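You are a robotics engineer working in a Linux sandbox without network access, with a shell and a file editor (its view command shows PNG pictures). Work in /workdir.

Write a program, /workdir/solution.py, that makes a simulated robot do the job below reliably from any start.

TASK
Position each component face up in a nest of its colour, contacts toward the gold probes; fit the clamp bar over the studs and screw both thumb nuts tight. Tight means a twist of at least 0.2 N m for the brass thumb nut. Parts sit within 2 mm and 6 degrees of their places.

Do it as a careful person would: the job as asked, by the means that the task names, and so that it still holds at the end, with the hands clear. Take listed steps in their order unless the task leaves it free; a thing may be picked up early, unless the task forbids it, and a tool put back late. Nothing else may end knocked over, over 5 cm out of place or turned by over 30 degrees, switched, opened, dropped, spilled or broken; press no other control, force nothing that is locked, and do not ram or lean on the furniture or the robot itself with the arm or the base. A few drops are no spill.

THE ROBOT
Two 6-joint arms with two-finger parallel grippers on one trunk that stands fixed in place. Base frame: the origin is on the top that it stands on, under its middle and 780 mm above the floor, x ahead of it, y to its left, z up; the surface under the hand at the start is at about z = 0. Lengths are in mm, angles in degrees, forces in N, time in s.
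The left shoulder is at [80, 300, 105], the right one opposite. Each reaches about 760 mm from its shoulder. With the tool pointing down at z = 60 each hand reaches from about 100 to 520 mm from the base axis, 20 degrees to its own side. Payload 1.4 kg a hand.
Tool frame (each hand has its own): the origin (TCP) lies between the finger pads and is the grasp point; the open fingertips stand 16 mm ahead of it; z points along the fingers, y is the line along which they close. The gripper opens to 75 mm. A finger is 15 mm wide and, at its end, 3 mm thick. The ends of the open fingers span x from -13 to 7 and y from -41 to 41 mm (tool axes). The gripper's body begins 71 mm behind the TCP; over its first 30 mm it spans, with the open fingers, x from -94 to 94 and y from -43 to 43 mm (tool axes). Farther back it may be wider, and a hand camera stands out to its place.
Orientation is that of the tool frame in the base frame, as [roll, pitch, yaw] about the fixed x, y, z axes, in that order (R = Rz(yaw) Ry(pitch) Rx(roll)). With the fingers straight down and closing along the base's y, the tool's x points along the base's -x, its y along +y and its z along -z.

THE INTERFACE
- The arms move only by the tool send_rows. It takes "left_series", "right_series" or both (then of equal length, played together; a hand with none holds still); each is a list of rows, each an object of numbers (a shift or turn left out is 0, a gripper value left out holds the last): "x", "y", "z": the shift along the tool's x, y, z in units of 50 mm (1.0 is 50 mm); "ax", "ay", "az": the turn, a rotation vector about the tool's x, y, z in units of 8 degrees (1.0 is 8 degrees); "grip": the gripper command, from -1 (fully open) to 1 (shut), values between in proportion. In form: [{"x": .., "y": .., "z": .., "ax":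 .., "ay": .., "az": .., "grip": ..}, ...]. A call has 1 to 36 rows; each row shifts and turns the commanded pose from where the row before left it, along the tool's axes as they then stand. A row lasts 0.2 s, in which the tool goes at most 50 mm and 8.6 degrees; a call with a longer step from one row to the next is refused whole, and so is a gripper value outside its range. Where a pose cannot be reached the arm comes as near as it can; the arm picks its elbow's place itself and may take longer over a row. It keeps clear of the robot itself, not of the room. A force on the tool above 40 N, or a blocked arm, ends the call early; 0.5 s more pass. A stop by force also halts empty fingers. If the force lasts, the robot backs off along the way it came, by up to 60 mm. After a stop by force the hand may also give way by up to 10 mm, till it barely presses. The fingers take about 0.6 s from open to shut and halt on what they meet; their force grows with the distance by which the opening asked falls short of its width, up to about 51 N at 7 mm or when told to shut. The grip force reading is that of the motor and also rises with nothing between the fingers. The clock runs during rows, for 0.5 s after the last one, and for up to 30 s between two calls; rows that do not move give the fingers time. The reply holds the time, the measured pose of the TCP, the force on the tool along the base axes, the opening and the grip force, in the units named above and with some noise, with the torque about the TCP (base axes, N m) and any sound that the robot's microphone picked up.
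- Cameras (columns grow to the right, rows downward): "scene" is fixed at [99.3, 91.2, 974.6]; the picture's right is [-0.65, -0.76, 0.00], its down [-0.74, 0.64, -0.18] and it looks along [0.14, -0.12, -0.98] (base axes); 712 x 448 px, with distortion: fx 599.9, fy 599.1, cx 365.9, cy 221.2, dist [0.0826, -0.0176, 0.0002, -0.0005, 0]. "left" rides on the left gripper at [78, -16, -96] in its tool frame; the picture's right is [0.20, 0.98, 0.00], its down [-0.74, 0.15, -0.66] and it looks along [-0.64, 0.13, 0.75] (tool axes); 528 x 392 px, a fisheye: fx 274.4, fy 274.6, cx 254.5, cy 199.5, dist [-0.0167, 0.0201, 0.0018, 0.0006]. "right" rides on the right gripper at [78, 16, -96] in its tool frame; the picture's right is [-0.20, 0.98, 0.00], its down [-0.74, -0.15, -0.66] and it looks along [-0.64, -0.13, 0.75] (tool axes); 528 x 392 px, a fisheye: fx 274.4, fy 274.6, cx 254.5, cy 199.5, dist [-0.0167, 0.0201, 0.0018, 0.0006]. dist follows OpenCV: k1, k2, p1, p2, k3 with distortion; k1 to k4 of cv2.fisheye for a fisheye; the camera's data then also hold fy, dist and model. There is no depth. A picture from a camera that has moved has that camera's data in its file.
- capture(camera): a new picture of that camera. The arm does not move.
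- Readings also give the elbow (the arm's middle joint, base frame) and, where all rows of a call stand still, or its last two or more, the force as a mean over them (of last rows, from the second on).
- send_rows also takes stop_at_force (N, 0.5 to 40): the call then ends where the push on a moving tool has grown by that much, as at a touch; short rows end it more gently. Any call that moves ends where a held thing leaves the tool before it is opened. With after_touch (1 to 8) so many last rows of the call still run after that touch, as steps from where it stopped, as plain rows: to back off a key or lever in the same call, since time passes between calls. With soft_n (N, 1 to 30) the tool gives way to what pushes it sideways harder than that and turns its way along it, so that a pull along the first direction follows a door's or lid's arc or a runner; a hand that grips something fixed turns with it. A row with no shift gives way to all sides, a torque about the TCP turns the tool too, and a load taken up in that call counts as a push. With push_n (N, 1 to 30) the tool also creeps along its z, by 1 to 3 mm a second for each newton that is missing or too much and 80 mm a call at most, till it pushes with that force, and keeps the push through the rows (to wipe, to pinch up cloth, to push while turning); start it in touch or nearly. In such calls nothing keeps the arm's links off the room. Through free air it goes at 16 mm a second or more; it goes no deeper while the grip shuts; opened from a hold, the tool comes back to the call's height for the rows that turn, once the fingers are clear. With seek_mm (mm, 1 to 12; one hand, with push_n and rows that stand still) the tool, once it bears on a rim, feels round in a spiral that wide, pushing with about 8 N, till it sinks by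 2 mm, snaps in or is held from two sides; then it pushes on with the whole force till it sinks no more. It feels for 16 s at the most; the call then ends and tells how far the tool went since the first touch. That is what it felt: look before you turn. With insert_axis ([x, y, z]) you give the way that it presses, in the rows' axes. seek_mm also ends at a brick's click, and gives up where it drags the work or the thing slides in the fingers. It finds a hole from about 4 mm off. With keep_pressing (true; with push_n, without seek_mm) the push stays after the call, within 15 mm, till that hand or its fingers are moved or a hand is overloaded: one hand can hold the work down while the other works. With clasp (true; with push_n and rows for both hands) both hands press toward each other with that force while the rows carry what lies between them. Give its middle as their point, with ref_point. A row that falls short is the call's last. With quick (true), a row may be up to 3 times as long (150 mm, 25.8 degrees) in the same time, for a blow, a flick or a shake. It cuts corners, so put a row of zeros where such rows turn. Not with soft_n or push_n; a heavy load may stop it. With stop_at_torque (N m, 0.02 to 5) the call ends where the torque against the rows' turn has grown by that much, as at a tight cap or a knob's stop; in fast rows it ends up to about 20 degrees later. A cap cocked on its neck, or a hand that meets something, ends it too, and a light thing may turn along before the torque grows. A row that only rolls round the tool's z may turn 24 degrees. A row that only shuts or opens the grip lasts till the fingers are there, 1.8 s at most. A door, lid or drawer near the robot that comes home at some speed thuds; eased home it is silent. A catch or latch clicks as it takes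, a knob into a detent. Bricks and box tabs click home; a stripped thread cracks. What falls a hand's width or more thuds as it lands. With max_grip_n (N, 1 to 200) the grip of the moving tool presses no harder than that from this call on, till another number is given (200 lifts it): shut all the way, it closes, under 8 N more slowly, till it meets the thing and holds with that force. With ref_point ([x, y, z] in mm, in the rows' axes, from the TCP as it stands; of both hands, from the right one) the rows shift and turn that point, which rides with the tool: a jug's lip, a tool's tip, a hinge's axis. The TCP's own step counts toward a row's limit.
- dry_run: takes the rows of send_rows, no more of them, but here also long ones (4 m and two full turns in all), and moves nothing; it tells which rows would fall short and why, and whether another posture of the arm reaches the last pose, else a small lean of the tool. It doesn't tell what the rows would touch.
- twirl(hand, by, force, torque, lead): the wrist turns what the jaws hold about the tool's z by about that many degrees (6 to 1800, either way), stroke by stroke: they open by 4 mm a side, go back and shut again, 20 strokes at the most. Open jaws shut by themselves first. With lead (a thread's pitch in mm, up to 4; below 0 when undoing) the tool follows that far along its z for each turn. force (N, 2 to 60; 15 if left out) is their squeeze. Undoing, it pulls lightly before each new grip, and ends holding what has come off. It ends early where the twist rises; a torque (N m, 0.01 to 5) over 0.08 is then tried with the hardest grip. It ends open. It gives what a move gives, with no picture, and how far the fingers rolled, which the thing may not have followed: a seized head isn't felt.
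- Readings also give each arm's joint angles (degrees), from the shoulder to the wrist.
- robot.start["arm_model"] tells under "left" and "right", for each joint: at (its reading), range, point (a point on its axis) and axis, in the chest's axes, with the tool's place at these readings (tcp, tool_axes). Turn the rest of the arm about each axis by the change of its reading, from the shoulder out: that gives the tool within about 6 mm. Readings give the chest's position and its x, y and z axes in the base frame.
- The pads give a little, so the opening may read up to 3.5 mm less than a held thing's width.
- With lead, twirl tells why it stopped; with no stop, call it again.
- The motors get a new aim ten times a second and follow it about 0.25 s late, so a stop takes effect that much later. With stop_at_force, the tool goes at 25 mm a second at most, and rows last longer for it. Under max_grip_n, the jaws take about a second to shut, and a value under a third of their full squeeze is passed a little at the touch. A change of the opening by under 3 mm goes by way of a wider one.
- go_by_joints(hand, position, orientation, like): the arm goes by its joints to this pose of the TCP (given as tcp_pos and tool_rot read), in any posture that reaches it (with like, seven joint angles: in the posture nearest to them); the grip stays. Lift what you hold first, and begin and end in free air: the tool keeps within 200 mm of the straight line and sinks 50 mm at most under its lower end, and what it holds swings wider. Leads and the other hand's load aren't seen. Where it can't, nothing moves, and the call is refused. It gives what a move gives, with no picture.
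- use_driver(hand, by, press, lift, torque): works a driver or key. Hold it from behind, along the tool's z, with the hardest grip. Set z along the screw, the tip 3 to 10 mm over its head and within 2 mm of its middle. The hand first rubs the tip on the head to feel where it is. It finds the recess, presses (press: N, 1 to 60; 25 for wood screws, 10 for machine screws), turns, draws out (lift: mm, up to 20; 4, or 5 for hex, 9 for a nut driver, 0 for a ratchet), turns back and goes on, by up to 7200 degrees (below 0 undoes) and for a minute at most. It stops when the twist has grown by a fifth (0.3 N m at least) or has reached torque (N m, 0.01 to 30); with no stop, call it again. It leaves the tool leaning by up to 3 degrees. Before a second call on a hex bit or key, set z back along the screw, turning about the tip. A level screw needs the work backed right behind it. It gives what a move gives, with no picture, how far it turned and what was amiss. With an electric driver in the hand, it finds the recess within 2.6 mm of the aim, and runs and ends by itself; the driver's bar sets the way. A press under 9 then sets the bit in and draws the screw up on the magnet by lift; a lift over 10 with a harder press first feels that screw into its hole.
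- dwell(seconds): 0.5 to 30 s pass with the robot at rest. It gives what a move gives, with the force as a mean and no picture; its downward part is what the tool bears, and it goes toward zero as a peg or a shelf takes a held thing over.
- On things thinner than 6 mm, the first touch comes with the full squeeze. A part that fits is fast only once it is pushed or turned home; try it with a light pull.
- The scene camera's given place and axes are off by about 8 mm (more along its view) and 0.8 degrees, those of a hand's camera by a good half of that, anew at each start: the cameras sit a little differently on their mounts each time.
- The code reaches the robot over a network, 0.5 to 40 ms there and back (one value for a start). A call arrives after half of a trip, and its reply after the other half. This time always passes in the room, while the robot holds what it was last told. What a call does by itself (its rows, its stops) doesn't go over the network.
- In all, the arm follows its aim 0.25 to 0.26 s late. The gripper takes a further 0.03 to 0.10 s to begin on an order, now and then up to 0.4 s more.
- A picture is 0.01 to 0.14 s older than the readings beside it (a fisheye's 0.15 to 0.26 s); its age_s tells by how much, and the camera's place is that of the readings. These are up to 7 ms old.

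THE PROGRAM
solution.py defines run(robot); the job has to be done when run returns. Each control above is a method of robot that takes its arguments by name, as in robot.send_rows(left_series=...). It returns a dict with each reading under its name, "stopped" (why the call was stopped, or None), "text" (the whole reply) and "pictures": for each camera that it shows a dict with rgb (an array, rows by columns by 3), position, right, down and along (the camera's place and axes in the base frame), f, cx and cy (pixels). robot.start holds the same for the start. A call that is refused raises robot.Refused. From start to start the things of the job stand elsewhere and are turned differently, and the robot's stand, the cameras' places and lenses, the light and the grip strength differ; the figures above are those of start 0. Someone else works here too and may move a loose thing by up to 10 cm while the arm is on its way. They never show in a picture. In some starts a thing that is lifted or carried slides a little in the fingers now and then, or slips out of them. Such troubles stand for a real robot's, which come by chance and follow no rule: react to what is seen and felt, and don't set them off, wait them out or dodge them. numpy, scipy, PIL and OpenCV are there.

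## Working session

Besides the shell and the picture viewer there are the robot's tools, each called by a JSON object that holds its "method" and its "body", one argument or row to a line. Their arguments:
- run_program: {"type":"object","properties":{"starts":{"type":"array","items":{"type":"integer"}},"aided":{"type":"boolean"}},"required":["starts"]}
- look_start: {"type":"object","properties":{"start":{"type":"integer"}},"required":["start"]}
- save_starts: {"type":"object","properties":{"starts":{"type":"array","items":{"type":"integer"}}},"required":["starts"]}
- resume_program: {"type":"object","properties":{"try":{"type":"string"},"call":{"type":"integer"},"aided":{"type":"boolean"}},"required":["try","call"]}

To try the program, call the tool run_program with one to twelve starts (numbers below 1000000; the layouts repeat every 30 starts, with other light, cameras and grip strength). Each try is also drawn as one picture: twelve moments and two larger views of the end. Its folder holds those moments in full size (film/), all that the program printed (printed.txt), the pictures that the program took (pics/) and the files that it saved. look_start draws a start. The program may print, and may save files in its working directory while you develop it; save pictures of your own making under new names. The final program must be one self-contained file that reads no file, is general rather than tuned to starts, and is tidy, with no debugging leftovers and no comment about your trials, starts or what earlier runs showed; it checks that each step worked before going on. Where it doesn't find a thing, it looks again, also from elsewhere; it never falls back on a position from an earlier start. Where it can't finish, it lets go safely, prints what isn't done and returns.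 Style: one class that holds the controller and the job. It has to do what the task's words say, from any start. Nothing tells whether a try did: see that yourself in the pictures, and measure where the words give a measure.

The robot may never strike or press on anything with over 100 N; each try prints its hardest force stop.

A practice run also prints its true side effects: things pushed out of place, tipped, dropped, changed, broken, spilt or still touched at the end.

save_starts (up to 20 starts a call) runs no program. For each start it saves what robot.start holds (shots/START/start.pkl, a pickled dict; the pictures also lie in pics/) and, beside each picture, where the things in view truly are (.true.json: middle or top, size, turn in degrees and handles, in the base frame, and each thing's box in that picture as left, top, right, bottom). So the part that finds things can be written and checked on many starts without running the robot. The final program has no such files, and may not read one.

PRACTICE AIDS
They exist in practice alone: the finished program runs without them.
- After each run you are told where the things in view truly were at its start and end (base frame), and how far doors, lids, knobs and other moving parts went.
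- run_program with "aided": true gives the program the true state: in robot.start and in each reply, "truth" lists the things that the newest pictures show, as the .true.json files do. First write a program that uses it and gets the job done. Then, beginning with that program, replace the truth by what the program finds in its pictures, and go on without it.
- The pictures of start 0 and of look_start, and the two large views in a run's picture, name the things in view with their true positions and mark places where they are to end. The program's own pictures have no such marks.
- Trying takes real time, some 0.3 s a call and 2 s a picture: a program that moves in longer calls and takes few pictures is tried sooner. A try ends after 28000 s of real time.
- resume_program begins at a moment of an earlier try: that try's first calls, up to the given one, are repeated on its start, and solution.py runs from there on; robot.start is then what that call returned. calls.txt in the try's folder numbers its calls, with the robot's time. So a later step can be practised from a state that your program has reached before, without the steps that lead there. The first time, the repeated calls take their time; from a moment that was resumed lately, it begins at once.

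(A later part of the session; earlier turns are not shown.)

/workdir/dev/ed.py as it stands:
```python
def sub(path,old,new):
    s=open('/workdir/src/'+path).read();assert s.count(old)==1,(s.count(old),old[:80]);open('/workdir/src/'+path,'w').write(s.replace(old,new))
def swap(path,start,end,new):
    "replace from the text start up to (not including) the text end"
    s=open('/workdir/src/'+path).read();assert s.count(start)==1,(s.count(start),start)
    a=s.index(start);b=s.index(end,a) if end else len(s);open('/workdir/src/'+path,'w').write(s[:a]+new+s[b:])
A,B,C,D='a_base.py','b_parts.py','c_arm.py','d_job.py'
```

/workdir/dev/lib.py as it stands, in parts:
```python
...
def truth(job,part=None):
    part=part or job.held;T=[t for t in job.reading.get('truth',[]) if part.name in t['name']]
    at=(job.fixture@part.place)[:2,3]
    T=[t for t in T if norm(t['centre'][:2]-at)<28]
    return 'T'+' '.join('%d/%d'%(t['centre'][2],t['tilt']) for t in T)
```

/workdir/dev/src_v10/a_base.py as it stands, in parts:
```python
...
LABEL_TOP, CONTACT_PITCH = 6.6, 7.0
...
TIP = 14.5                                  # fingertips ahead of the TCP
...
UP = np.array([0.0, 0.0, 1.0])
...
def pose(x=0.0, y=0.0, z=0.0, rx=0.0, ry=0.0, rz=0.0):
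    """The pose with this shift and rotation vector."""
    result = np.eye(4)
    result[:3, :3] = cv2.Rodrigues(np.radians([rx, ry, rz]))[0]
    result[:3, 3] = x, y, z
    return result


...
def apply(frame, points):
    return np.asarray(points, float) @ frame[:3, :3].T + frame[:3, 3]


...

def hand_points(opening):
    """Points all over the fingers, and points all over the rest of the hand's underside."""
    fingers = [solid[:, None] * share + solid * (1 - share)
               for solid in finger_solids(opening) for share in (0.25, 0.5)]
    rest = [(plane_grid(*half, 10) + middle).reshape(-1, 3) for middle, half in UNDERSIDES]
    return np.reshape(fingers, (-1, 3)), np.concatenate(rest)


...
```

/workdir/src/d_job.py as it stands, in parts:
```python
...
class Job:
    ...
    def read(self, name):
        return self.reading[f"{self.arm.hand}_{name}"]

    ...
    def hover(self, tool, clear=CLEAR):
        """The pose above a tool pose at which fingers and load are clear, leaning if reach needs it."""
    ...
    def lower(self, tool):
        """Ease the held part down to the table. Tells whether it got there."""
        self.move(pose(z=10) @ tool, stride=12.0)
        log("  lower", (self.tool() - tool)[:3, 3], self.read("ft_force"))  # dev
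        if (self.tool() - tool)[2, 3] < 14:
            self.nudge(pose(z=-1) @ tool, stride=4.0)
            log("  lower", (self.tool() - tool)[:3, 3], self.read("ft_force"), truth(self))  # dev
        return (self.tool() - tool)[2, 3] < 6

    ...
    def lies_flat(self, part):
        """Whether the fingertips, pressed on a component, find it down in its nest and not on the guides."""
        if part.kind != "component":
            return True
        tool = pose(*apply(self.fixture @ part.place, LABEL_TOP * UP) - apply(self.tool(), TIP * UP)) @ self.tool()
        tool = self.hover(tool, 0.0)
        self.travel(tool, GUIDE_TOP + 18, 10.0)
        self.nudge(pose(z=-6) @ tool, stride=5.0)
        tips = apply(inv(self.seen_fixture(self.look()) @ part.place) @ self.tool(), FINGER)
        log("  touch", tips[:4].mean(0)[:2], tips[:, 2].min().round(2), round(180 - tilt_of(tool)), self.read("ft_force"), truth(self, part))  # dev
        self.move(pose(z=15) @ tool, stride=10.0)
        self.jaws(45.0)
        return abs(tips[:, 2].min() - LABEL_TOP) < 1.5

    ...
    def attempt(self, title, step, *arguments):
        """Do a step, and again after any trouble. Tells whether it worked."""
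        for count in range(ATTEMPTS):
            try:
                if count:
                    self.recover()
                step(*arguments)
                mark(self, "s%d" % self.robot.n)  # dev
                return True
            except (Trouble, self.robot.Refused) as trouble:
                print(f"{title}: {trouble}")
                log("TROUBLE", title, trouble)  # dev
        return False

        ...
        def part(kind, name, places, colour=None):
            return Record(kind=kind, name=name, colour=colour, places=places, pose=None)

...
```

{"method": "run_program", "body": {
  "starts": [30,31,40,94,35,36],
  "aided": true
}}

```text
start 30: the program ran to its end; ended at 85 s after 60 calls; force stops 0; side effects: ct red1 is still touched; picture: runs/038_start30/film.png
truly, at the start (base frame, mm): test fixture middle [195.0, -64.0, 28.0], turned -155.0 degrees; red component middle [162.0, 88.0, 7.0], turned -66.0 degrees; blue component middle [266.0, 123.0, 7.0], turned 92.0 degrees; yellow component middle [419.0, 104.0, 3.0], turned -121.0 degrees; blue component middle [282.0, 189.0, 7.0], turned 135.0 degrees; yellow component middle [335.0, -41.0, 3.0], turned 7.0 degrees; red component middle [343.0, 32.0, 3.0], turned 76.0 degrees; clamp bar middle [340.0, 148.0, 9.0], turned -90.0 degrees; brass thumb nut middle [209.0, 194.0, 13.0], turned 56.0 degrees; brass thumb nut middle [163.0, 253.0, 9.0], turned 4.0 degrees; second near bristle tuft middle [414.0, -238.0, 115.0], turned to -0.0 degrees (shut 0.0, open 50.0); finished component middle [308.0, -375.0, 27.0], turned -89.0 degrees; second near bristle tips middle [414.0, -238.0, 147.0], slid to -0.0 (shut 0.0, open 28.0); finished component middle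 [351.0, -375.0, 27.0], turned -90.0 degrees; parts scale tare button middle [464.0, 345.0, 19.0], slid to -0.0 (shut 0.0, open 2.0); good bin middle [310.0, 310.0, 30.0], turned -88.0 degrees
truly, at the end (base frame, mm): test fixture middle [195.0, -64.0, 28.0], turned -155.0 degrees; red component middle [162.0, 88.0, 7.0], turned -66.0 degrees; blue component middle [266.0, 123.0, 7.0], turned 92.0 degrees; yellow component middle [419.0, 104.0, 3.0], turned -121.0 degrees; blue component middle [282.0, 189.0, 7.0], turned 135.0 degrees; yellow component middle [335.0, -41.0, 3.0], turned 7.0 degrees; red component middle [127.0, 18.0, 3.0], turned 60.0 degrees; clamp bar middle [340.0, 148.0, 9.0], turned -90.0 degrees; brass thumb nut middle [209.0, 194.0, 13.0], turned 56.0 degrees; brass thumb nut middle [163.0, 253.0, 9.0], turned 4.0 degrees; parts mat middle [250.0, 148.0, 2.0], turned -90.0 degrees; finished component middle [265.0, -441.0, 10.0], turned -89.0 degrees; upper front blister tray middle [287.0, -441.0, 26.0], turned -90.0 degrees; hex key middle [175.0, -640.0, 3.0], turned -75.0 degrees; blister tray middle [287.0, -441.0, 9.0], turned -90.0 degrees; finished component middle [308.0, -441.0, 27.0], turned -88.0 degrees
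truly, parts that move: second near bristle tuft turns from 0 (shut) to 50 (open) degrees: -0 at the start, -0 to -0 on the way, -0 at the end; second near bristle tips slides from 0 (shut) to 28 (open) mm: -0 at the start, -0 to -0 on the way, -0 at the end; parts scale tare button slides from 0 (shut) to 2 (open) mm: -0 at the start, -0 to -0 on the way, -0 at the end; first near bristle tuft turns from 0 (shut) to 50 (open) degrees: 0 at the start, 0 to 0 on the way, 0 at the end; first near bristle tips slides from 0 (shut) to 28 (open) mm: -0 at the start, -0 to -0 on the way, -0 at the end
Traceback (most recent call last):
  File "/workdir/dev/harness.py", line 22, in harness
    try: main(rec)
         ~~~~^^^^^
  File "/workdir/src/d_job.py", line 908, in run
    Job(robot).run()
    ~~~~~~~~~~~~~~^^
  File "/workdir/src/d_job.py", line 901, in run
    while steps and self.attempt(*steps[0]):
                    ~~~~~~~~~~~~^^^^^^^^^^^
  File "/workdir/src/d_job.py", line 873, in attempt
    step(*arguments)
    ~~~~^^^^^^^^^^^^
  File "/workdir/src/d_job.py", line 768, in fit
    self.fetch(part)
    ~~~~~~~~~~^^^^^^
  File "/workdir/src/d_job.py", line 632, in fetch
    self.put_down(part, pick.finishes)
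    ~~~~~~~~~~~~~^^^^^^^^^^^^^^^^^^^^^
  File "/workdir/src/d_job.py", line 607, in put_down
    if arrived and blocked < 0.03 and self.lower(tool):
                                      ~~~~~~~~~~^^^^^^
  File "/workdir/src/d_job.py", line 591, in lower
    log("  lower", (self.tool() - tool)[:3, 3], self.read("ft_force"), truth(self))  # dev
                                                                       ~~~~~^^^^^^
  File "/workdir/dev/lib.py", line 7, in truth
    at=(job.fixture@part.place)[:2,3]
                    ^^^^^^^^^^
AttributeError: 'types.SimpleNamespace' object has no attribute 'place'. Did you mean: 'places'?

start 31: the program ran to its end; ended at 308 s after 279 calls; force stops 0; side effects: ct yellow1 is still touched; picture: runs/038_start31/film.png
truly, at the start (base frame, mm): test fixture middle [227.0, -63.0, 29.0], turned -141.0 degrees; red component middle [464.0, 158.0, 3.0], turned -139.0 degrees; blue component middle [283.0, 219.0, 7.0], turned -96.0 degrees; yellow component middle [334.0, 274.0, 7.0], turned -162.0 degrees; blue component middle [238.0, 176.0, 7.0], turned 136.0 degrees; yellow component middle [233.0, 344.0, 3.0], turned 139.0 degrees; red component middle [316.0, 106.0, 7.0], turned 0.0 degrees; clamp bar middle [390.0, 198.0, 9.0], turned -90.0 degrees; brass thumb nut middle [403.0, 51.0, 9.0], turned -34.0 degrees; brass thumb nut middle [302.0, 148.0, 13.0], turned 74.0 degrees; finished component middle [401.0, -325.0, 27.0], turned -90.0 degrees; finished component middle [358.0, -325.0, 27.0], turned -89.0 degrees; finished component middle [444.0, -324.0, 27.0], turned -90.0 degrees; finished component middle [401.0, -358.0, 27.0], turned -89.0 degrees; finished component middle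 [444.0, -357.0, 27.0], turned -89.0 degrees; second near bristle tuft middle [464.0, -188.0, 115.0], turned to -0.0 degrees (shut 0.0, open 50.0)
truly, at the end (base frame, mm): test fixture middle [227.0, -63.0, 29.0], turned -141.0 degrees; red component middle [464.0, 158.0, 3.0], turned -139.0 degrees; blue component middle [274.0, -54.0, 29.0], turned -141.0 degrees; yellow component middle [241.0, -81.0, 30.0], turned -140.0 degrees; blue component middle [213.0, -46.0, 29.0], turned 40.0 degrees; yellow component middle [190.0, 62.0, 4.0], turned -179.0 degrees; red component middle [245.0, -19.0, 29.0], turned 39.0 degrees; clamp bar middle [390.0, 198.0, 9.0], turned -90.0 degrees; brass thumb nut middle [403.0, 51.0, 9.0], turned -34.0 degrees; brass thumb nut middle [302.0, 148.0, 13.0], turned 74.0 degrees; parts mat middle [300.0, 198.0, 2.0], turned -90.0 degrees; hex key middle [225.0, -590.0, 3.0], turned -75.0 degrees; batch card middle [235.0, -185.0, 0.0], turned -87.0 degrees; finished component middle [315.0, -391.0, 10.0], turned -89.0 degrees; upper front blister tray middle [337.0, -391.0, 26.0], turned -90.0 degrees; blister tray middle [337.0, -391.0, 9.0], turned -90.0 degrees
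truly, parts that move: second near bristle tuft turns from 0 (shut) to 50 (open) degrees: -0 at the start, -0 to -0 on the way, -0 at the end; first near bristle tuft turns from 0 (shut) to 50 (open) degrees: 0 at the start, 0 to 0 on the way, 0 at the end; first near bristle tips slides from 0 (shut) to 28 (open) mm: -0 at the start, -0 to -0 on the way, -0 at the end; first left bristle tuft turns from 0 (shut) to 50 (open) degrees: 0 at the start, 0 to 0 on the way, 0 at the end; parts scale tare button slides from 0 (shut) to 2 (open) mm: -0 at the start, -0 to -0 on the way, -0 at the end
seating a blue component: it is no longer where it was seen
Traceback (most recent call last):
  File "/workdir/dev/harness.py", line 22, in harness
    try: main(rec)
         ~~~~^^^^^
  File "/workdir/src/d_job.py", line 908, in run
    Job(robot).run()
    ~~~~~~~~~~~~~~^^
  File "/workdir/src/d_job.py", line 901, in run
    while steps and self.attempt(*steps[0]):
                    ~~~~~~~~~~~~^^^^^^^^^^^
  File "/workdir/src/d_job.py", line 873, in attempt
    step(*arguments)
    ~~~~^^^^^^^^^^^^
  File "/workdir/src/d_job.py", line 768, in fit
    self.fetch(part)
    ~~~~~~~~~~^^^^^^
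  File "/workdir/src/d_job.py", line 632, in fetch
    self.put_down(part, pick.finishes)
    ~~~~~~~~~~~~~^^^^^^^^^^^^^^^^^^^^^
  File "/workdir/src/d_job.py", line 607, in put_down
    if arrived and blocked < 0.03 and self.lower(tool):
                                      ~~~~~~~~~~^^^^^^
  File "/workdir/src/d_job.py", line 591, in lower
    log("  lower", (self.tool() - tool)[:3, 3], self.read("ft_force"), truth(self))  # dev
                                                                       ~~~~~^^^^^^
  File "/workdir/dev/lib.py", line 7, in truth
    at=(job.fixture@part.place)[:2,3]
                    ^^^^^^^^^^
AttributeError: 'types.SimpleNamespace' object has no attribute 'place'. Did you mean: 'places'?

start 40: the program ran to its end; ended at 104 s after 301 calls; force stops 0; side effects: ct red0 is still touched; picture: runs/038_start40/film.png
truly, at the start (base frame, mm): test fixture middle [171.0, 144.0, 29.0], turned -82.0 degrees; red component middle [162.0, 338.0, 7.0], turned -66.0 degrees; blue component middle [273.0, 481.0, 7.0], turned -8.0 degrees; yellow component middle [188.0, 407.0, 7.0], turned 46.0 degrees; blue component middle [222.0, 340.0, 7.0], turned -102.0 degrees; yellow component middle [176.0, 530.0, 3.0], turned 137.0 degrees; red component middle [323.0, 262.0, 3.0], turned -170.0 degrees; clamp bar middle [340.0, 398.0, 9.0], turned -90.0 degrees; brass thumb nut middle [238.0, 383.0, 13.0], turned -86.0 degrees; brass thumb nut middle [215.0, 472.0, 13.0], turned 0.0 degrees; air hose middle [389.0, -283.0, 82.0]; finished component middle [394.0, -256.0, 27.0], turned -91.0 degrees; finished component middle [351.0, -257.0, 27.0], turned -90.0 degrees; terminal block middle [406.0, -343.0, 7.0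], turned -82.0 degrees; finished component middle [351.0, -224.0, 27.0], turned -91.0 degrees; air hose middle [487.0, -312.0, 34.0]
truly, at the end (base frame, mm): test fixture middle [171.0, 144.0, 29.0], turned -82.0 degrees; red component middle [277.0, 163.0, 3.0], turned -71.0 degrees; blue component middle [273.0, 481.0, 7.0], turned -8.0 degrees; yellow component middle [188.0, 407.0, 7.0], turned 46.0 degrees; blue component middle [222.0, 340.0, 7.0], turned -102.0 degrees; yellow component middle [176.0, 530.0, 3.0], turned 137.0 degrees; red component middle [323.0, 262.0, 3.0], turned -170.0 degrees; clamp bar middle [340.0, 398.0, 9.0], turned -90.0 degrees; brass thumb nut middle [238.0, 383.0, 13.0], turned -86.0 degrees; brass thumb nut middle [215.0, 472.0, 13.0], turned 0.0 degrees; raw component middle [418.0, 183.0, 7.0], turned -83.0 degrees; pliers middle [167.0, -581.0, 8.0], turned -86.0 degrees; raw component middle [418.0, 235.0, 7.0], turned -89.0 degrees; hex key middle [175.0, -390.0, 3.0], turned -75.0 degrees; batch card middle [185.0, 15.0, 0.0], turned -87.0 degrees; pressure needle middle [258.0, -580.0, 84.0], turned to 135.0 degrees (shut 0.0, open 270.0)
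truly, parts that move: pressure knob turns from 0 (shut) to 280 (open) degrees: 200 at the start, 200 to 200 on the way, 200 at the end; first near bristle tips slides from 0 (shut) to 28 (open) mm: -0 at the start, -0 to -0 on the way, -0 at the end; first near bristle tuft turns from 0 (shut) to 50 (open) degrees: 0 at the start, 0 to 0 on the way, 0 at the end; air valve turns from 0 (shut) to 90 (open) degrees: 90 at the start, 90 to 90 on the way, 90 at the end; first left bristle tuft turns from 0 (shut) to 50 (open) degrees: 0 at the start, 0 to 0 on the way, 0 at the end; pressure needle turns from 0 (shut) to 270 (open) degrees: 135 at the start, 135 to 135 on the way, 135 at the end
seating a red component: the hand did not get to it
Traceback (most recent call last):
  File "/workdir/dev/harness.py", line 22, in harness
    try: main(rec)
         ~~~~^^^^^
  File "/workdir/src/d_job.py", line 908, in run
    Job(robot).run()
    ~~~~~~~~~~~~~~^^
  File "/workdir/src/d_job.py", line 901, in run
    while steps and self.attempt(*steps[0]):
                    ~~~~~~~~~~~~^^^^^^^^^^^
  File "/workdir/src/d_job.py", line 873, in attempt
    step(*arguments)
    ~~~~^^^^^^^^^^^^
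  File "/workdir/src/d_job.py", line 768, in fit
    self.fetch(part)
    ~~~~~~~~~~^^^^^^
  File "/workdir/src/d_job.py", line 632, in fetch
    self.put_down(part, pick.finishes)
    ~~~~~~~~~~~~~^^^^^^^^^^^^^^^^^^^^^
  File "/workdir/src/d_job.py", line 607, in put_down
    if arrived and blocked < 0.03 and self.lower(tool):
                                      ~~~~~~~~~~^^^^^^
  File "/workdir/src/d_job.py", line 591, in lower
    log("  lower", (self.tool() - tool)[:3, 3], self.read("ft_force"), truth(self))  # dev
                                                                       ~~~~~^^^^^^
  File "/workdir/dev/lib.py", line 7, in truth
    at=(job.fixture@part.place)[:2,3]
                    ^^^^^^^^^^
AttributeError: 'types.SimpleNamespace' object has no attribute 'place'. Did you mean: 'places'?

start 94: the program ran to its end; ended at 124 s after 104 calls; force stops 0; side effects: ct yellow1 is still touched; picture: runs/038_start94/film.png
truly, at the start (base frame, mm): test fixture middle [345.0, -103.0, 28.0], turned 92.0 degrees; red component middle [222.0, 182.0, 7.0], turned 116.0 degrees; blue component middle [214.0, 348.0, 3.0], turned -134.0 degrees; yellow component middle [361.0, 49.0, 3.0], turned 23.0 degrees; blue component middle [272.0, 140.0, 7.0], turned -102.0 degrees; yellow component middle [253.0, 257.0, 7.0], turned -146.0 degrees; red component middle [308.0, 40.0, 3.0], turned -100.0 degrees; clamp bar middle [390.0, 198.0, 9.0], turned -90.0 degrees; brass thumb nut middle [306.0, 261.0, 13.0], turned -65.0 degrees; brass thumb nut middle [343.0, 207.0, 13.0], turned 88.0 degrees; finished component middle [401.0, -325.0, 27.0], turned -90.0 degrees; finished component middle [358.0, -325.0, 27.0], turned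 -89.0 degrees; finished component middle [444.0, -324.0, 27.0], turned -90.0 degrees; finished component middle [401.0, -358.0, 27.0], turned -89.0 degrees; good bin middle [360.0, 360.0, 30.0], turned -88.0 degrees; finished component middle [444.0, -357.0, 27.0], turned -89.0 degrees
truly, at the end (base frame, mm): test fixture middle [345.0, -103.0, 28.0], turned 92.0 degrees; red component middle [321.0, -62.0, 29.0], turned 92.0 degrees; blue component middle [214.0, 348.0, 3.0], turned -134.0 degrees; blue component middle [272.0, 140.0, 7.0], turned -102.0 degrees; yellow component middle [236.0, -41.0, 3.0], turned 178.0 degrees; red component middle [308.0, 40.0, 3.0], turned -100.0 degrees; clamp bar middle [390.0, 198.0, 9.0], turned -90.0 degrees; brass thumb nut middle [306.0, 261.0, 13.0], turned -65.0 degrees; brass thumb nut middle [343.0, 207.0, 13.0], turned 88.0 degrees; batch card middle [235.0, -185.0, 0.0], turned -87.0 degrees; hex key middle [225.0, -590.0, 3.0], turned -75.0 degrees; raw component middle [468.0, -17.0, 7.0], turned -83.0 degrees; raw component middle [468.0, 35.0, 7.0], turned -89.0 degrees; parts mat middle [300.0, 198.0, 2.0], turned -90.0 degrees; finished component middle [315.0, -391.0, 10.0], turned -89.0 degrees; raw component middle [468.0, 87.0, 7.0], turned -83.0 degrees
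truly, parts that move: second near bristle tuft turns from 0 (shut) to 50 (open) degrees: -0 at the start, -0 to -0 on the way, -0 at the end; first near bristle tuft turns from 0 (shut) to 50 (open) degrees: 0 at the start, 0 to 0 on the way, 0 at the end; first near bristle tips slides from 0 (shut) to 28 (open) mm: -0 at the start, -0 to -0 on the way, -0 at the end; first left bristle tuft turns from 0 (shut) to 50 (open) degrees: 0 at the start, 0 to 0 on the way, 0 at the end; first left bristle tips slides from 0 (shut) to 28 (open) mm: -0 at the start, -0 to -0 on the way, -0 at the end
Traceback (most recent call last):
  File "/workdir/dev/harness.py", line 22, in harness
    try: main(rec)
         ~~~~^^^^^
  File "/workdir/src/d_job.py", line 908, in run
    Job(robot).run()
    ~~~~~~~~~~~~~~^^
  File "/workdir/src/d_job.py", line 901, in run
    while steps and self.attempt(*steps[0]):
                    ~~~~~~~~~~~~^^^^^^^^^^^
  File "/workdir/src/d_job.py", line 873, in attempt
    step(*arguments)
    ~~~~^^^^^^^^^^^^
  File "/workdir/src/d_job.py", line 768, in fit
    self.fetch(part)
    ~~~~~~~~~~^^^^^^
  File "/workdir/src/d_job.py", line 632, in fetch
    self.put_down(part, pick.finishes)
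    ~~~~~~~~~~~~~^^^^^^^^^^^^^^^^^^^^^
  File "/workdir/src/d_job.py", line 607, in put_down
    if arrived and blocked < 0.03 and self.lower(tool):
                                      ~~~~~~~~~~^^^^^^
  File "/workdir/src/d_job.py", line 591, in lower
    log("  lower", (self.tool() - tool)[:3, 3], self.read("ft_force"), truth(self))  # dev
                                                                       ~~~~~^^^^^^
  File "/workdir/dev/lib.py", line 7, in truth
    at=(job.fixture@part.place)[:2,3]
                    ^^^^^^^^^^
AttributeError: 'types.SimpleNamespace' object has no attribute 'place'. Did you mean: 'places'?

start 35: the program ran to its end; ended at 167 s after 153 calls; force stops 0; side effects: ct blue1 is still touched; picture: runs/038_start35/film.png
truly, at the start (base frame, mm): test fixture middle [278.0, 140.0, 28.0], turned 96.0 degrees; red component middle [274.0, 287.0, 7.0], turned 166.0 degrees; blue component middle [243.0, 405.0, 7.0], turned 142.0 degrees; yellow component middle [210.0, 346.0, 7.0], turned 73.0 degrees; blue component middle [390.0, 218.0, 3.0], turned -38.0 degrees; yellow component middle [238.0, 489.0, 3.0], turned -131.0 degrees; red component middle [380.0, 152.0, 3.0], turned -81.0 degrees; clamp bar middle [390.0, 348.0, 9.0], turned -90.0 degrees; brass thumb nut middle [335.0, 427.0, 13.0], turned 2.0 degrees; brass thumb nut middle [327.0, 314.0, 13.0], turned -90.0 degrees; air hose middle [439.0, -333.0, 82.0]; finished component middle [401.0, -307.0, 27.0], turned -90.0 degrees; finished component middle [401.0, -274.0, 27.0], turned -91.0 degrees; finished component middle [444.0, -306.0, 27.0], turned -91.0 degrees; finished component middle [358.0, -241.0, 27.0], turned -88.0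 degrees; finished component middle [444.0, -240.0, 27.0], turned -88.0 degrees
truly, at the end (base frame, mm): test fixture middle [278.0, 140.0, 28.0], turned 96.0 degrees; red component middle [305.0, 100.0, 29.0], turned -84.0 degrees; blue component middle [259.0, 96.0, 29.0], turned 96.0 degrees; yellow component middle [210.0, 346.0, 7.0], turned 73.0 degrees; blue component middle [170.0, 117.0, 3.0], turned -59.0 degrees; yellow component middle [238.0, 489.0, 3.0], turned -131.0 degrees; red component middle [380.0, 152.0, 3.0], turned -81.0 degrees; clamp bar middle [390.0, 348.0, 9.0], turned -90.0 degrees; brass thumb nut middle [335.0, 427.0, 13.0], turned 2.0 degrees; brass thumb nut middle [327.0, 314.0, 13.0], turned -90.0 degrees; batch card middle [235.0, -35.0, 0.0], turned -87.0 degrees; hex key middle [225.0, -440.0, 3.0], turned -75.0 degrees; pliers middle [217.0, -631.0, 8.0], turned -86.0 degrees; parts mat middle [300.0, 348.0, 2.0], turned -90.0 degrees; pressure knob middle [350.0, -630.0, 112.0], turned to 200.0 degrees (shut 0.0, open 280.0); raw component middle [468.0, 133.0, 7.0], turned -83.0 degrees
truly, parts that move: pressure knob turns from 0 (shut) to 280 (open) degrees: 200 at the start, 200 to 200 on the way, 200 at the end; first near bristle tuft turns from 0 (shut) to 50 (open) degrees: 0 at the start, 0 to 0 on the way, 0 at the end; first near bristle tips slides from 0 (shut) to 28 (open) mm: -0 at the start, -0 to -0 on the way, -0 at the end; first left bristle tuft turns from 0 (shut) to 50 (open) degrees: 0 at the start, 0 to 0 on the way, 0 at the end
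Traceback (most recent call last):
  File "/workdir/dev/harness.py", line 22, in harness
    try: main(rec)
         ~~~~^^^^^
  File "/workdir/src/d_job.py", line 908, in run
    Job(robot).run()
    ~~~~~~~~~~~~~~^^
  File "/workdir/src/d_job.py", line 901, in run
    while steps and self.attempt(*steps[0]):
                    ~~~~~~~~~~~~^^^^^^^^^^^
  File "/workdir/src/d_job.py", line 873, in attempt
    step(*arguments)
    ~~~~^^^^^^^^^^^^
  File "/workdir/src/d_job.py", line 768, in fit
    self.fetch(part)
    ~~~~~~~~~~^^^^^^
  File "/workdir/src/d_job.py", line 632, in fetch
    self.put_down(part, pick.finishes)
    ~~~~~~~~~~~~~^^^^^^^^^^^^^^^^^^^^^
  File "/workdir/src/d_job.py", line 607, in put_down
    if arrived and blocked < 0.03 and self.lower(tool):
                                      ~~~~~~~~~~^^^^^^
  File "/workdir/src/d_job.py", line 591, in lower
    log("  lower", (self.tool() - tool)[:3, 3], self.read("ft_force"), truth(self))  # dev
                                                                       ~~~~~^^^^^^
  File "/workdir/dev/lib.py", line 7, in truth
    at=(job.fixture@part.place)[:2,3]
                    ^^^^^^^^^^
AttributeError: 'types.SimpleNamespace' object has no attribute 'place'. Did you mean: 'places'?

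start 36: the program ran to its end; ended at 187 s after 163 calls; force stops 0; side effects: ct blue1 is still touched; picture: runs/038_start36/film.png
truly, at the start (base frame, mm): test fixture middle [223.0, 34.0, 28.0], turned 23.0 degrees; red component middle [223.0, 159.0, 7.0], turned 107.0 degrees; blue component middle [225.0, 291.0, 7.0], turned 6.0 degrees; yellow component middle [242.0, 345.0, 7.0], turned -102.0 degrees; blue component middle [271.0, 169.0, 7.0], turned 28.0 degrees; yellow component middle [221.0, 394.0, 3.0], turned 85.0 degrees; red component middle [219.0, 204.0, 7.0], turned 91.0 degrees; clamp bar middle [390.0, 248.0, 9.0], turned -90.0 degrees; brass thumb nut middle [318.0, 322.0, 13.0], turned 176.0 degrees; brass thumb nut middle [341.0, 145.0, 11.0], turned 97.0 degrees; finished component middle [401.0, -308.0, 27.0], turned -89.0 degrees; finished component middle [401.0, -275.0, 27.0], turned -90.0 degrees; finished component middle [358.0, -275.0, 27.0], turned -89.0 degrees; finished component middle [444.0, -307.0, 27.0], turned -89.0 degrees; finished component middle [444.0, -274.0, 27.0], turned -90.0 degrees; finished component middle [358.0, -341.0, 27.0], turned -88.0 degrees
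truly, at the end (base frame, mm): test fixture middle [223.0, 34.0, 28.0], turned 23.0 degrees; red component middle [252.0, 72.0, 29.0], turned 22.0 degrees; blue component middle [176.0, 39.0, 29.0], turned 23.0 degrees; yellow component middle [242.0, 345.0, 7.0], turned -102.0 degrees; blue component middle [152.0, -99.0, 3.0], turned 179.0 degrees; yellow component middle [221.0, 394.0, 3.0], turned 85.0 degrees; red component middle [219.0, 204.0, 7.0], turned 91.0 degrees; clamp bar middle [390.0, 248.0, 9.0], turned -90.0 degrees; brass thumb nut middle [318.0, 322.0, 13.0], turned 176.0 degrees; brass thumb nut middle [341.0, 145.0, 11.0], turned 96.0 degrees; batch card middle [235.0, -135.0, 0.0], turned -87.0 degrees; hex key middle [225.0, -540.0, 3.0], turned -75.0 degrees; finished component middle [358.0, -275.0, 27.0], turned -89.0 degrees; pliers middle [217.0, -731.0, 8.0], turned -86.0 degrees; finished component middle [315.0, -341.0, 10.0], turned -89.0 degrees; upper front blister tray middle [337.0, -341.0, 26.0], turned -90.0 degrees
truly, parts that move: first near bristle tuft turns from 0 (shut) to 50 (open) degrees: 0 at the start, 0 to 0 on the way, 0 at the end; first near bristle tips slides from 0 (shut) to 28 (open) mm: -0 at the start, -0 to -0 on the way, -0 at the end; second near bristle tuft turns from 0 (shut) to 50 (open) degrees: -0 at the start, -0 to -0 on the way, -0 at the end; first left bristle tuft turns from 0 (shut) to 50 (open) degrees: 0 at the start, 0 to 0 on the way, 0 at the end
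Traceback (most recent call last):
  File "/workdir/dev/harness.py", line 22, in harness
    try: main(rec)
         ~~~~^^^^^
  File "/workdir/src/d_job.py", line 908, in run
    Job(robot).run()
    ~~~~~~~~~~~~~~^^
  File "/workdir/src/d_job.py", line 901, in run
    while steps and self.attempt(*steps[0]):
                    ~~~~~~~~~~~~^^^^^^^^^^^
  File "/workdir/src/d_job.py", line 873, in attempt
    step(*arguments)
    ~~~~^^^^^^^^^^^^
  File "/workdir/src/d_job.py", line 768, in fit
    self.fetch(part)
    ~~~~~~~~~~^^^^^^
  File "/workdir/src/d_job.py", line 632, in fetch
    self.put_down(part, pick.finishes)
    ~~~~~~~~~~~~~^^^^^^^^^^^^^^^^^^^^^
  File "/workdir/src/d_job.py", line 607, in put_down
    if arrived and blocked < 0.03 and self.lower(tool):
                                      ~~~~~~~~~~^^^^^^
  File "/workdir/src/d_job.py", line 591, in lower
    log("  lower", (self.tool() - tool)[:3, 3], self.read("ft_force"), truth(self))  # dev
                                                                       ~~~~~^^^^^^
  File "/workdir/dev/lib.py", line 7, in truth
    at=(job.fixture@part.place)[:2,3]
                    ^^^^^^^^^^
AttributeError: 'types.SimpleNamespace' object has no attribute 'place'. Did you mean: 'places'?
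```

```bash
cd /workdir/dev && cat > e1.py <<'EOF'
from ed import *
sub(D, '''self.read("ft_force"), truth(self))  # dev
        return (self.tool() - tool)''', '''self.read("ft_force"))  # dev
        return (self.tool() - tool)''')
sub(D, '''        tool = pose(*apply(self.fixture @ part.place, LABEL_TOP * UP) - apply(self.tool(), TIP * UP)) @ self.tool()
        tool = self.hover(tool, 0.0)
''', '''        top = apply(self.fixture @ part.place, LABEL_TOP * UP)
        tool = with_tips_at(self.hover(with_tips_at(self.tool(), top), 0.0), top)
''')
sub(A, '''def hand_points(opening):
''', '''def with_tips_at(tool, point):
    """A tool pose, shifted to have its fingertips at a point."""
    return pose(*point - apply(tool, TIP * UP)) @ tool


def hand_points(opening):
''')
sub(D, "except (Trouble, self.robot.Refused) as trouble:", "except (Trouble, self.robot.Refused, ValueError, cv2.error) as trouble:")
EOF
python3 e1.py; cd ..; grep -h lower runs/038*/out.txt; W=220 dev/lg 038_start40 25 301 "dry|cand" | head -50; grep -c dry runs/038_start40/out.txt
```

```text
[59 84]   lower [ 0.59 -1.62 12.25] [0.8, -2.0, 1.6]
    if arrived and blocked < 0.03 and self.lower(tool):
  File "/workdir/src/d_job.py", line 591, in lower
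    log("  lower", (self.tool() - tool)[:3, 3], self.read("ft_force"), truth(self))  # dev
[278 307]   lower [-1.47 -0.99 10.54] [-0.6, 0.1, 1.0]
    if arrived and blocked < 0.03 and self.lower(tool):
  File "/workdir/src/d_job.py", line 591, in lower
    log("  lower", (self.tool() - tool)[:3, 3], self.read("ft_force"), truth(self))  # dev
[152 165]   lower [-0.32 -3.43 12.62] [-0.6, -0.1, 1.1]
    if arrived and blocked < 0.03 and self.lower(tool):
  File "/workdir/src/d_job.py", line 591, in lower
    log("  lower", (self.tool() - tool)[:3, 3], self.read("ft_force"), truth(self))  # dev
[155 169]   lower [ 0.69 -0.27 14.12] [-0.3, 0.6, -0.1]
[162 185]   lower [-0.1  -0.63 13.17] [-0.9, -0.7, 1.3]
    if arrived and blocked < 0.03 and self.lower(tool):
  File "/workdir/src/d_job.py", line 591, in lower
    log("  lower", (self.tool() - tool)[:3, 3], self.read("ft_force"), truth(self))  # dev
[300 102]   lower [ 0.43 -0.24 12.46] [1.1, -0.5, 0.4]
    if arrived and blocked < 0.03 and self.lower(tool):
  File "/workdir/src/d_job.py", line 591, in lower
    log("  lower", (self.tool() - tool)[:3, 3], self.read("ft_force"), truth(self))  # dev
[103 122]   lower [ 1.61 -0.57 13.39] [0.3, 0.4, 0.3]
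    if arrived and blocked < 0.03 and self.lower(tool):
  File "/workdir/src/d_job.py", line 591, in lower
    log("  lower", (self.tool() - tool)[:3, 3], self.read("ft_force"), truth(self))  # dev
[31 36] mount [  77.66  -20.17 -100.65  -34.84  -27.62   74.95] 0.9153846153846154
[31 36]  cal [-29.35   9.79   3.62  -4.37   5.02  -0.69] 0.9221311475409836 225
[31 36]  cal [-28.23   9.56   4.93  -4.13   5.02  -0.56] 0.9549180327868853 233
[31 36]  cal [-26.39   3.53   4.66  -4.59   4.8   -0.4 ] 0.974025974025974 225
[31 36]  cal [-31.48   6.07   8.21  -3.42   5.29  -0.76] 0.9406392694063926 206
[31 36]  cal [-29.63   6.78   2.83  -2.96   5.06  -0.76] 0.9626168224299065 206
[31 36]  cal [-36.56   8.42   8.02  -2.53   5.41  -0.63] 0.8902439024390244 219
[31 36]  cal [-34.15   6.92   5.1   -2.93   4.44  -0.58] 0.9042553191489362 170
[31 36]  cal [-35.12   7.52   3.25  -3.04   4.3   -0.8 ] 0.9354838709677419 203
[31 36] errors left 8 [26.81  7.68 -0.82 -0.   -0.01 -0.1  -0.37  0.41  0.42  4.15 -0.74  0.6   0.   -0.07  0.19  0.31  0.42  0.06 -0.09 -0.44 -0.24  0.07  0.31  0.02] [0.78 0.52 0.36 0.23 0.11 0.14]
[31 36] CHECKPOINT cal
[34 47]   lookout [166.58 344.13   2.16] left
[34 47]    cand [165.26 347.94   2.02   0.3   -1.22  23.35] 0.99
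[34 47]    cand [324.86 270.04  -1.98  -1.02  -0.8  -80.95] 0.99
[34 47]    cand [164.84 347.94   3.15   4.26   1.07  24.16] 0.98
[34 47]    cand [163.99 347.07   6.49   5.06   5.44  24.86] 0.95
[38 47]   plan [('l', 0, 0, 0, 0, 26, 0.04, (58, 0.2), 20, 40), ('l', 270, 0, 0, 0, 21, 0.03, (24, 0.07), None, 15), ('l', 90, 0, 0, 0, 22, 0.07, (42, 0.18), None, 10), ('l', 90, -15, 0, 0, 17, 0.04, (17, 0.14), None, 9)
[39 47]    dry 0 mm and 0.0 degrees; no clear posture reaches the last pose from here; it does with the tool turned by [11.0, 28.0, 3.0] degrees about the base axes)
[40 47]    dry mm and 0.0 degrees; no clear posture reaches the last pose from here; it does with the tool turned by [-11.0, 28.0, -1.0] degrees about the base axes)
[41 47]    dry  mm and 0.0 degrees; no clear posture reaches the last pose from here; it does with the tool turned by [-12.0, 28.0, 2.0] degrees about the base axes)
[42 47]    dry  mm and 0.0 degrees; no clear posture reaches the last pose from here; it does with the tool turned by [-12.0, 26.0, 8.0] degrees about the base axes)
[43 47]    dry mm and 0.0 degrees; no clear posture reaches the last pose from here; it does with the tool turned by [-10.0, 27.0, -7.0] degrees about the base axes)
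[44 47]    dry d fall short: row 2, 3 (row 2: the arm would meet the robot's body; short by 5.0 mm and 8.0 degrees; no clear posture reaches the last pose from here)
[45 47]    dry  mm and 0.0 degrees; no clear posture reaches the last pose from here; it does with the tool turned by [-27.0, 12.0, 4.0] degrees about the base axes)
[46 47]    dry mm and 0.0 degrees; no clear posture reaches the last pose from here; it does with the tool turned by [-12.0, 25.0, 11.0] degrees about the base axes)
[47 47]    dry uld fall short: row 5 (row 5: the arm would meet the robot's body; short by 46.0 mm and 1.0 degrees; no clear posture reaches the last pose from here)
[48 47]    dry uld fall short: row 4 (row 4: the arm would meet the robot's body; short by 40.0 mm and 1.0 degrees; no clear posture reaches the last pose from here)
[49 47]    dry 0 mm and 0.0 degrees; no clear posture reaches the last pose from here; it does with the tool turned by [-13.0, 6.0, 3.0] degrees about the base axes)
[50 47]    dry  mm and 1.0 degrees; no clear posture reaches the last pose from here; it does with the tool turned by [-12.0, 27.0, 6.0] degrees about the base axes)
[50 47]   plan [('l', 0, 0, 0, 0, 26, 0.04, (58, 0.2), 20, 40), ('l', 0, 0, 0, 0, 26, 0.04, (58, 0.2), 20, 40), ('l', 270, 0, 0, 0, 21, 0.03, (24, 0.07), None, 15), ('l', 270, 0, 0, 0, 21, 0.03, (24, 0.07), None, 15)]
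[51 47]    dry 0 mm and 0.0 degrees; no clear posture reaches the last pose from here; it does with the tool turned by [11.0, 28.0, 3.0] degrees about the base axes)
[52 47]    dry 0 mm and 0.0 degrees; no clear posture reaches the last pose from here; it does with the tool turned by [11.0, 28.0, 3.0] degrees about the base axes)
[53 47]    dry mm and 0.0 degrees; no clear posture reaches the last pose from here; it does with the tool turned by [-11.0, 28.0, -1.0] degrees about the base axes)
[54 47]    dry mm and 0.0 degrees; no clear posture reaches the last pose from here; it does with the tool turned by [-11.0, 28.0, -1.0] degrees about the base axes)
[55 47]    dry  mm and 0.0 degrees; no clear posture reaches the last pose from here; it does with the tool turned by [-12.0, 28.0, 2.0] degrees about the base axes)
[56 47]    dry  mm and 0.0 degrees; no clear posture reaches the last pose from here; it does with the tool turned by [-12.0, 28.0, 2.0] degrees about the base axes)
[57 47]    dry d fall short: row 1, 2 (row 1: the arm would meet the robot's body; short by 3.0 mm and 5.0 degrees; no clear posture reaches the last pose from here)
[58 47]    dry  mm and 0.0 degrees; no clear posture reaches the last pose from here; it does with the tool turned by [-12.0, 26.0, 8.0] degrees about the base axes)
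[59 47]    dry mm and 0.0 degrees; no clear posture reaches the last pose from here; it does with the tool turned by [-11.0, 27.0, -6.0] degrees about the base axes)
[60 47]    dry mm and 0.0 degrees; no clear posture reaches the last pose from here; it does with the tool turned by [-10.0, 27.0, -7.0] degrees about the base axes)
[61 47]    dry d fall short: row 2, 3 (row 2: the arm would meet the robot's body; short by 5.0 mm and 8.0 degrees; no clear posture reaches the last pose from here)
[62 47]    dry  mm and 0.0 degrees; no clear posture reaches the last pose from here; it does with the tool turned by [-12.0, 27.0, 7.0] degrees about the base axes)
[63 47]    dry uld fall short: row 2 (row 2: the arm would meet the robot's body; short by 68.0 mm and 0.0 degrees; no clear posture reaches the last pose from here)
[64 47]    dry uld fall short: row 6 (row 6: the arm would meet the robot's body; short by 53.0 mm and 1.0 degrees; no clear posture reaches the last pose from here)
[65 47]    dry  mm and 0.0 degrees; no clear posture reaches the last pose from here; it does with the tool turned by [-27.0, 12.0, 4.0] degrees about the base axes)
[66 47]    dry  fall short: row 1, 2 (row 1: the arm would meet the robot's body; short by 12.0 mm and 5.0 degrees; no clear posture reaches the last pose from here)
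[67 47]    dry  mm and 0.0 degrees; no clear posture reaches the last pose from here; it does with the tool turned by [-12.0, 28.0, 0.0] degrees about the base axes)
[68 47]    dry mm and 0.0 degrees; no clear posture reaches the last pose from here; it does with the tool turned by [-12.0, 25.0, 11.0] degrees about the base axes)
[69 47]    dry mm and 0.0 degrees; no clear posture reaches the last pose from here; it does with the tool turned by [-12.0, 25.0, 11.0] degrees about the base axes)
[70 47]    dry  mm and 0.0 degrees; no clear posture reaches the last pose from here; it does with the tool turned by [-28.0, 12.0, 3.0] degrees about the base axes)
223
```

```bash
cd /workdir; cat dev/lg; grep -vE " dry | cand " runs/038_start40/out.txt | tail -n +14 | cut -c1-230; cat src/c_arm.py
```

```text
#!/bin/sh
# lg RUN lo hi [exclude]
awk -F'[][ ]' -v a=$2 -v b=$3 '$2>=a && $2<=b' /workdir/runs/$1/out.txt | grep -v "${4:-zzzz}" | cut -c1-${W:-150}
[31 36]  cal [-34.15   6.92   5.1   -2.93   4.44  -0.58] 0.9042553191489362 170
[31 36]  cal [-35.12   7.52   3.25  -3.04   4.3   -0.8 ] 0.9354838709677419 203
[31 36] errors left 8 [26.81  7.68 -0.82 -0.   -0.01 -0.1  -0.37  0.41  0.42  4.15 -0.74  0.6   0.   -0.07  0.19  0.31  0.42  0.06 -0.09 -0.44 -0.24  0.07  0.31  0.02] [0.78 0.52 0.36 0.23 0.11 0.14]
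[31 36] CHECKPOINT cal
[34 47]   lookout [166.58 344.13   2.16] left
[38 47]   plan [('l', 0, 0, 0, 0, 26, 0.04, (58, 0.2), 20, 40), ('l', 270, 0, 0, 0, 21, 0.03, (24, 0.07), None, 15), ('l', 90, 0, 0, 0, 22, 0.07, (42, 0.18), None, 10), ('l', 90, -15, 0, 0, 17, 0.04, (17, 0.14), None, 9)]
[50 47]   plan [('l', 0, 0, 0, 0, 26, 0.04, (58, 0.2), 20, 40), ('l', 0, 0, 0, 0, 26, 0.04, (58, 0.2), 20, 40), ('l', 270, 0, 0, 0, 21, 0.03, (24, 0.07), None, 15), ('l', 270, 0, 0, 0, 21, 0.03, (24, 0.07), None, 15)]
[149 47]   chosen ('l', 270, 12, 18, 13, 26, 0.15, (33, 0.07), None, -31)
[153 60]   pick 1 [163.7  347.29   3.62   0.61   0.3   22.92] 0.99
[154 61] STOP None ["left hand out of reach, approached as far as the arm can: row 3 (row 3: the arm would meet the robot's body; short by 7.0 mm and 0.0 degrees)"]
[154 61] TROUBLE seating a red component the hand did not get to it
[155 63]    SYNC [ 1.18  3.53 -2.12  0.09  0.23 -0.14]
[159 68] scene [176.03 151.08   0.     0.     0.    96.84]
[159 68] bins [(array([237., 517.]), array([393., 628.])), (array([235., 652.]), array([398., 756.]))]
[159 68] FIT red component
[160 71]    SYNC [-1.46 -2.35  0.1  -0.17 -0.29  0.49]
[164 74]   lookout [163.54 347.8    5.82] left
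[168 74]   plan [('l', 0, 0, 0, 0, 26, 0.04, (58, 0.2), 20, 38), ('l', 270, 0, 0, 0, 21, 0.03, (25, 0.04), None, 15), ('l', 90, 0, 0, 0, 22, 0.06, (43, 0.14), None, 11), ('l', 270, -15, 0, 0, 16, 0.03, (45, 0.07), None, 10)]
[180 74]   plan [('l', 0, 0, 0, 0, 26, 0.04, (58, 0.2), 20, 38), ('l', 0, 0, 0, 0, 26, 0.04, (58, 0.2), 20, 38), ('l', 270, 0, 0, 0, 21, 0.03, (25, 0.04), None, 15), ('l', 270, 0, 0, 0, 21, 0.03, (25, 0.04), None, 15)]
[282 74]   chosen ('l', 270, 23, 18, 0, 24, 0.18, (17, 0.07), None, -33)
[286 87]   pick 1 [164.01 346.91   3.85   0.53   0.45  23.17] 0.99
[289 89]   pick 1 [163.91 346.08   4.41   0.14  -0.82  22.95] 0.99
[292 91]   pick 1 [163.73 346.53   4.79   0.31  -0.54  23.03] 0.99
[293 92]    settle [ 0.13 -0.51 -0.36  0.23  0.04  0.06]
[294 94]   width 25.2 21.1
[296 96]   spot [280. 165.   0.   0.   0.   0.]
[299 100]   blocked 0.0
[300 102]   lower [ 0.43 -0.24 12.46] [1.1, -0.5, 0.4]
Traceback (most recent call last):
  File "/workdir/dev/harness.py", line 22, in harness
    try: main(rec)
         ~~~~^^^^^
  File "/workdir/src/d_job.py", line 908, in run
    Job(robot).run()
    ~~~~~~~~~~~~~~^^
  File "/workdir/src/d_job.py", line 901, in run
    while steps and self.attempt(*steps[0]):
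                    ~~~~~~~~~~~~^^^^^^^^^^^
  File "/workdir/src/d_job.py", line 873, in attempt
    step(*arguments)
    ~~~~^^^^^^^^^^^^
  File "/workdir/src/d_job.py", line 768, in fit
    self.fetch(part)
    ~~~~~~~~~~^^^^^^
  File "/workdir/src/d_job.py", line 632, in fetch
    self.put_down(part, pick.finishes)
    ~~~~~~~~~~~~~^^^^^^^^^^^^^^^^^^^^^
  File "/workdir/src/d_job.py", line 607, in put_down
    if arrived and blocked < 0.03 and self.lower(tool):
                                      ~~~~~~~~~~^^^^^^
  File "/workdir/src/d_job.py", line 591, in lower
    log("  lower", (self.tool() - tool)[:3, 3], self.read("ft_force"), truth(self))  # dev
                                                                       ~~~~~^^^^^^
  File "/workdir/dev/lib.py", line 7, in truth
    at=(job.fixture@part.place)[:2,3]
                    ^^^^^^^^^^
AttributeError: 'types.SimpleNamespace' object has no attribute 'place'. Did you mean: 'places'?
[301 104] real 142 cpu 23


# ----------------------------------------------------------------------------------- arms
# The robot's readings and commands follow its nominal model. An arm's errors (24 numbers: base
# pose, joint offsets, joint give per N m, tool pose) lead from those to the true pose.

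def make_arm(start, hand):
    model, chest = start["arm_model"][hand], np.array(start["chest position"])
    moving = np.any(model["axis"], axis=1)
    home = pose(*chest + model["tcp"])
    home[:3, :3] = Rotation.from_matrix(np.transpose(model["tool_axes"])).as_matrix()
    command = read_pose(start, hand)
    return Record(hand=hand, moving=moving, home=home, command=command, parked=False,
                  at=np.array(model["at"])[moving], limits=np.array(model["range"])[moving],
                  points=np.array(model["point"])[moving] + chest, axes=unit(np.array(model["axis"])[moving]),
                  mount=inv(command) @ given_pose(start["pictures"][hand]), balance=1.0,
                  errors=np.zeros(24), calibrated=False)


def read_pose(reading, hand):
    frame = pose(*reading[hand + "_tcp_pos"])
    frame[:3, :3] = Rotation.from_euler("xyz", reading[hand + "_tool_rot"], degrees=True).as_matrix()
    return frame


def turn_about(point, axis, angle):
    result = pose(0, 0, 0, *np.multiply(axis, angle))
    result[:3, 3] = point - result[:3, :3] @ point
    return result


def pointing_down(x=0.0, y=0.0, z=0.0, yaw=0.0):
    """A tool pose with the fingers straight down and the camera looking along yaw."""
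    return pose(x, y, z, rz=yaw) @ pose(ry=180)


def bearing(arm, point):
    x, y = point[:2] - arm.points[0, :2]
    return np.degrees(np.arctan2(y, x))


def distance(arm, point):
    return norm(point[:2] - arm.points[0, :2])


def forward(arm, joints):
    """The nominal tool pose, with a point and the direction of each joint's axis."""
    moved, points, axes = np.eye(4), [], []
    for point, axis, angle in zip(arm.points, arm.axes, joints - arm.at):
        points.append(apply(moved, point))
        axes.append(moved[:3, :3] @ axis)
        moved = moved @ turn_about(point, axis, angle)
    return moved @ arm.home, np.array(points), np.array(axes)


def inverse(arm, tool):
    """Joint angles for a nominal tool pose, and how far they are from a limit (below 0: no reach)."""
    wrist = apply(tool @ inv(arm.home), arm.points[-1])
    joints = np.array([bearing(arm, wrist) * arm.axes[0, 2], 10, 95, 70, 90, 0])
    joints[-1] = unpose(inv(forward(arm, joints)[0]) @ tool)[5] * (arm.axes[-1] @ arm.home[:3, 2])
    for _ in range(12):
        now, points, axes = forward(arm, joints)
        miss = np.r_[wrist - points[-1], unpose(tool @ inv(now))[3:]]
        if norm(miss) < 0.01:
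            joints = wrap(joints)
            spare = np.r_[joints - arm.limits[:, 0], arm.limits[:, 1] - joints, joints[2] - STRAIGHT_ELBOW]
            return joints, spare.min()
        slopes = np.c_[np.radians(np.cross(axes, points[-1] - points)), axes]
        step = np.linalg.solve(slopes @ slopes.T + 1e-4 * np.eye(6), slopes @ miss)
        joints = joints + step * min(1.0, 30 / np.abs(step).max())
    return joints, -90.0


def posture(arm, tool):
    """A nominal tool pose with the joints' axes and the torque that gravity puts on them."""
    _, points, axes = forward(arm, inverse(arm, tool)[0])
    centres = np.array([points[1:3].mean(0), points[2:4].mean(0), points[4], apply(tool, [10, 0, -100])])
    weights = np.outer([13, 10, 8, 8], -UP) / 1000
    torques = [np.cross(centres - point, weights)[first:].sum(0) @ axis
               for point, axis, first in zip(points, axes, (0, 0, 1, 2, 3, 3))]
    return Record(tool=tool, points=points, axes=axes, torques=np.array(torques))


def true_pose(stance, errors):
    base, offsets, give, tool = errors.reshape(4, 6)
    moved = pose(*base)
    for point, axis, angle in zip(stance.points, stance.axes, offsets + give * stance.torques):
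        moved = moved @ turn_about(point, axis, angle)
    return moved @ stance.tool @ pose(*tool)


def nominal_pose(arm, goal):
    """The nominal tool pose at which the tool truly stands at goal."""
    tool = goal
    for _ in range(3):
        tool = tool @ inv(true_pose(posture(arm, tool), arm.errors)) @ goal
    return tool


def reach_margin(arm, goal):
    """How many degrees the joints have to spare with the tool at a true pose."""
    return inverse(arm, nominal_pose(arm, goal))[1] if distance(arm, goal[:3, 3]) < 620 else -90.0


def fit_errors(sightings):
    """An arm's errors from pairs of a posture and the true tool pose that was seen in it."""
    spread = np.r_[[25, 25, 2, 0.15, 0.15, 1], [3] * 6, [0.4] * 6, [1, 1, 1, 0.3, 0.3, 0.3]]

    def residuals(scaled):
        misses = [unpose(inv(seen) @ true_pose(stance, scaled * spread)) for stance, seen in sightings]
        return np.r_[np.ravel(np.divide(misses, [0.5, 0.5, 0.5, 0.2, 0.2, 0.15])), scaled]

    return least_squares(residuals, np.zeros(24), loss="soft_l1", max_nfev=40).x * spread
```

```bash
cd /workdir/dev && python3 - <<'EOF'
from ed import *
sub(D, "if (self.tool() - tool)[2, 3] < 14:", "if (self.tool() - tool)[2, 3] < 18:")
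EOF
python3 -c "import lib"
```

```text
(no output)
```

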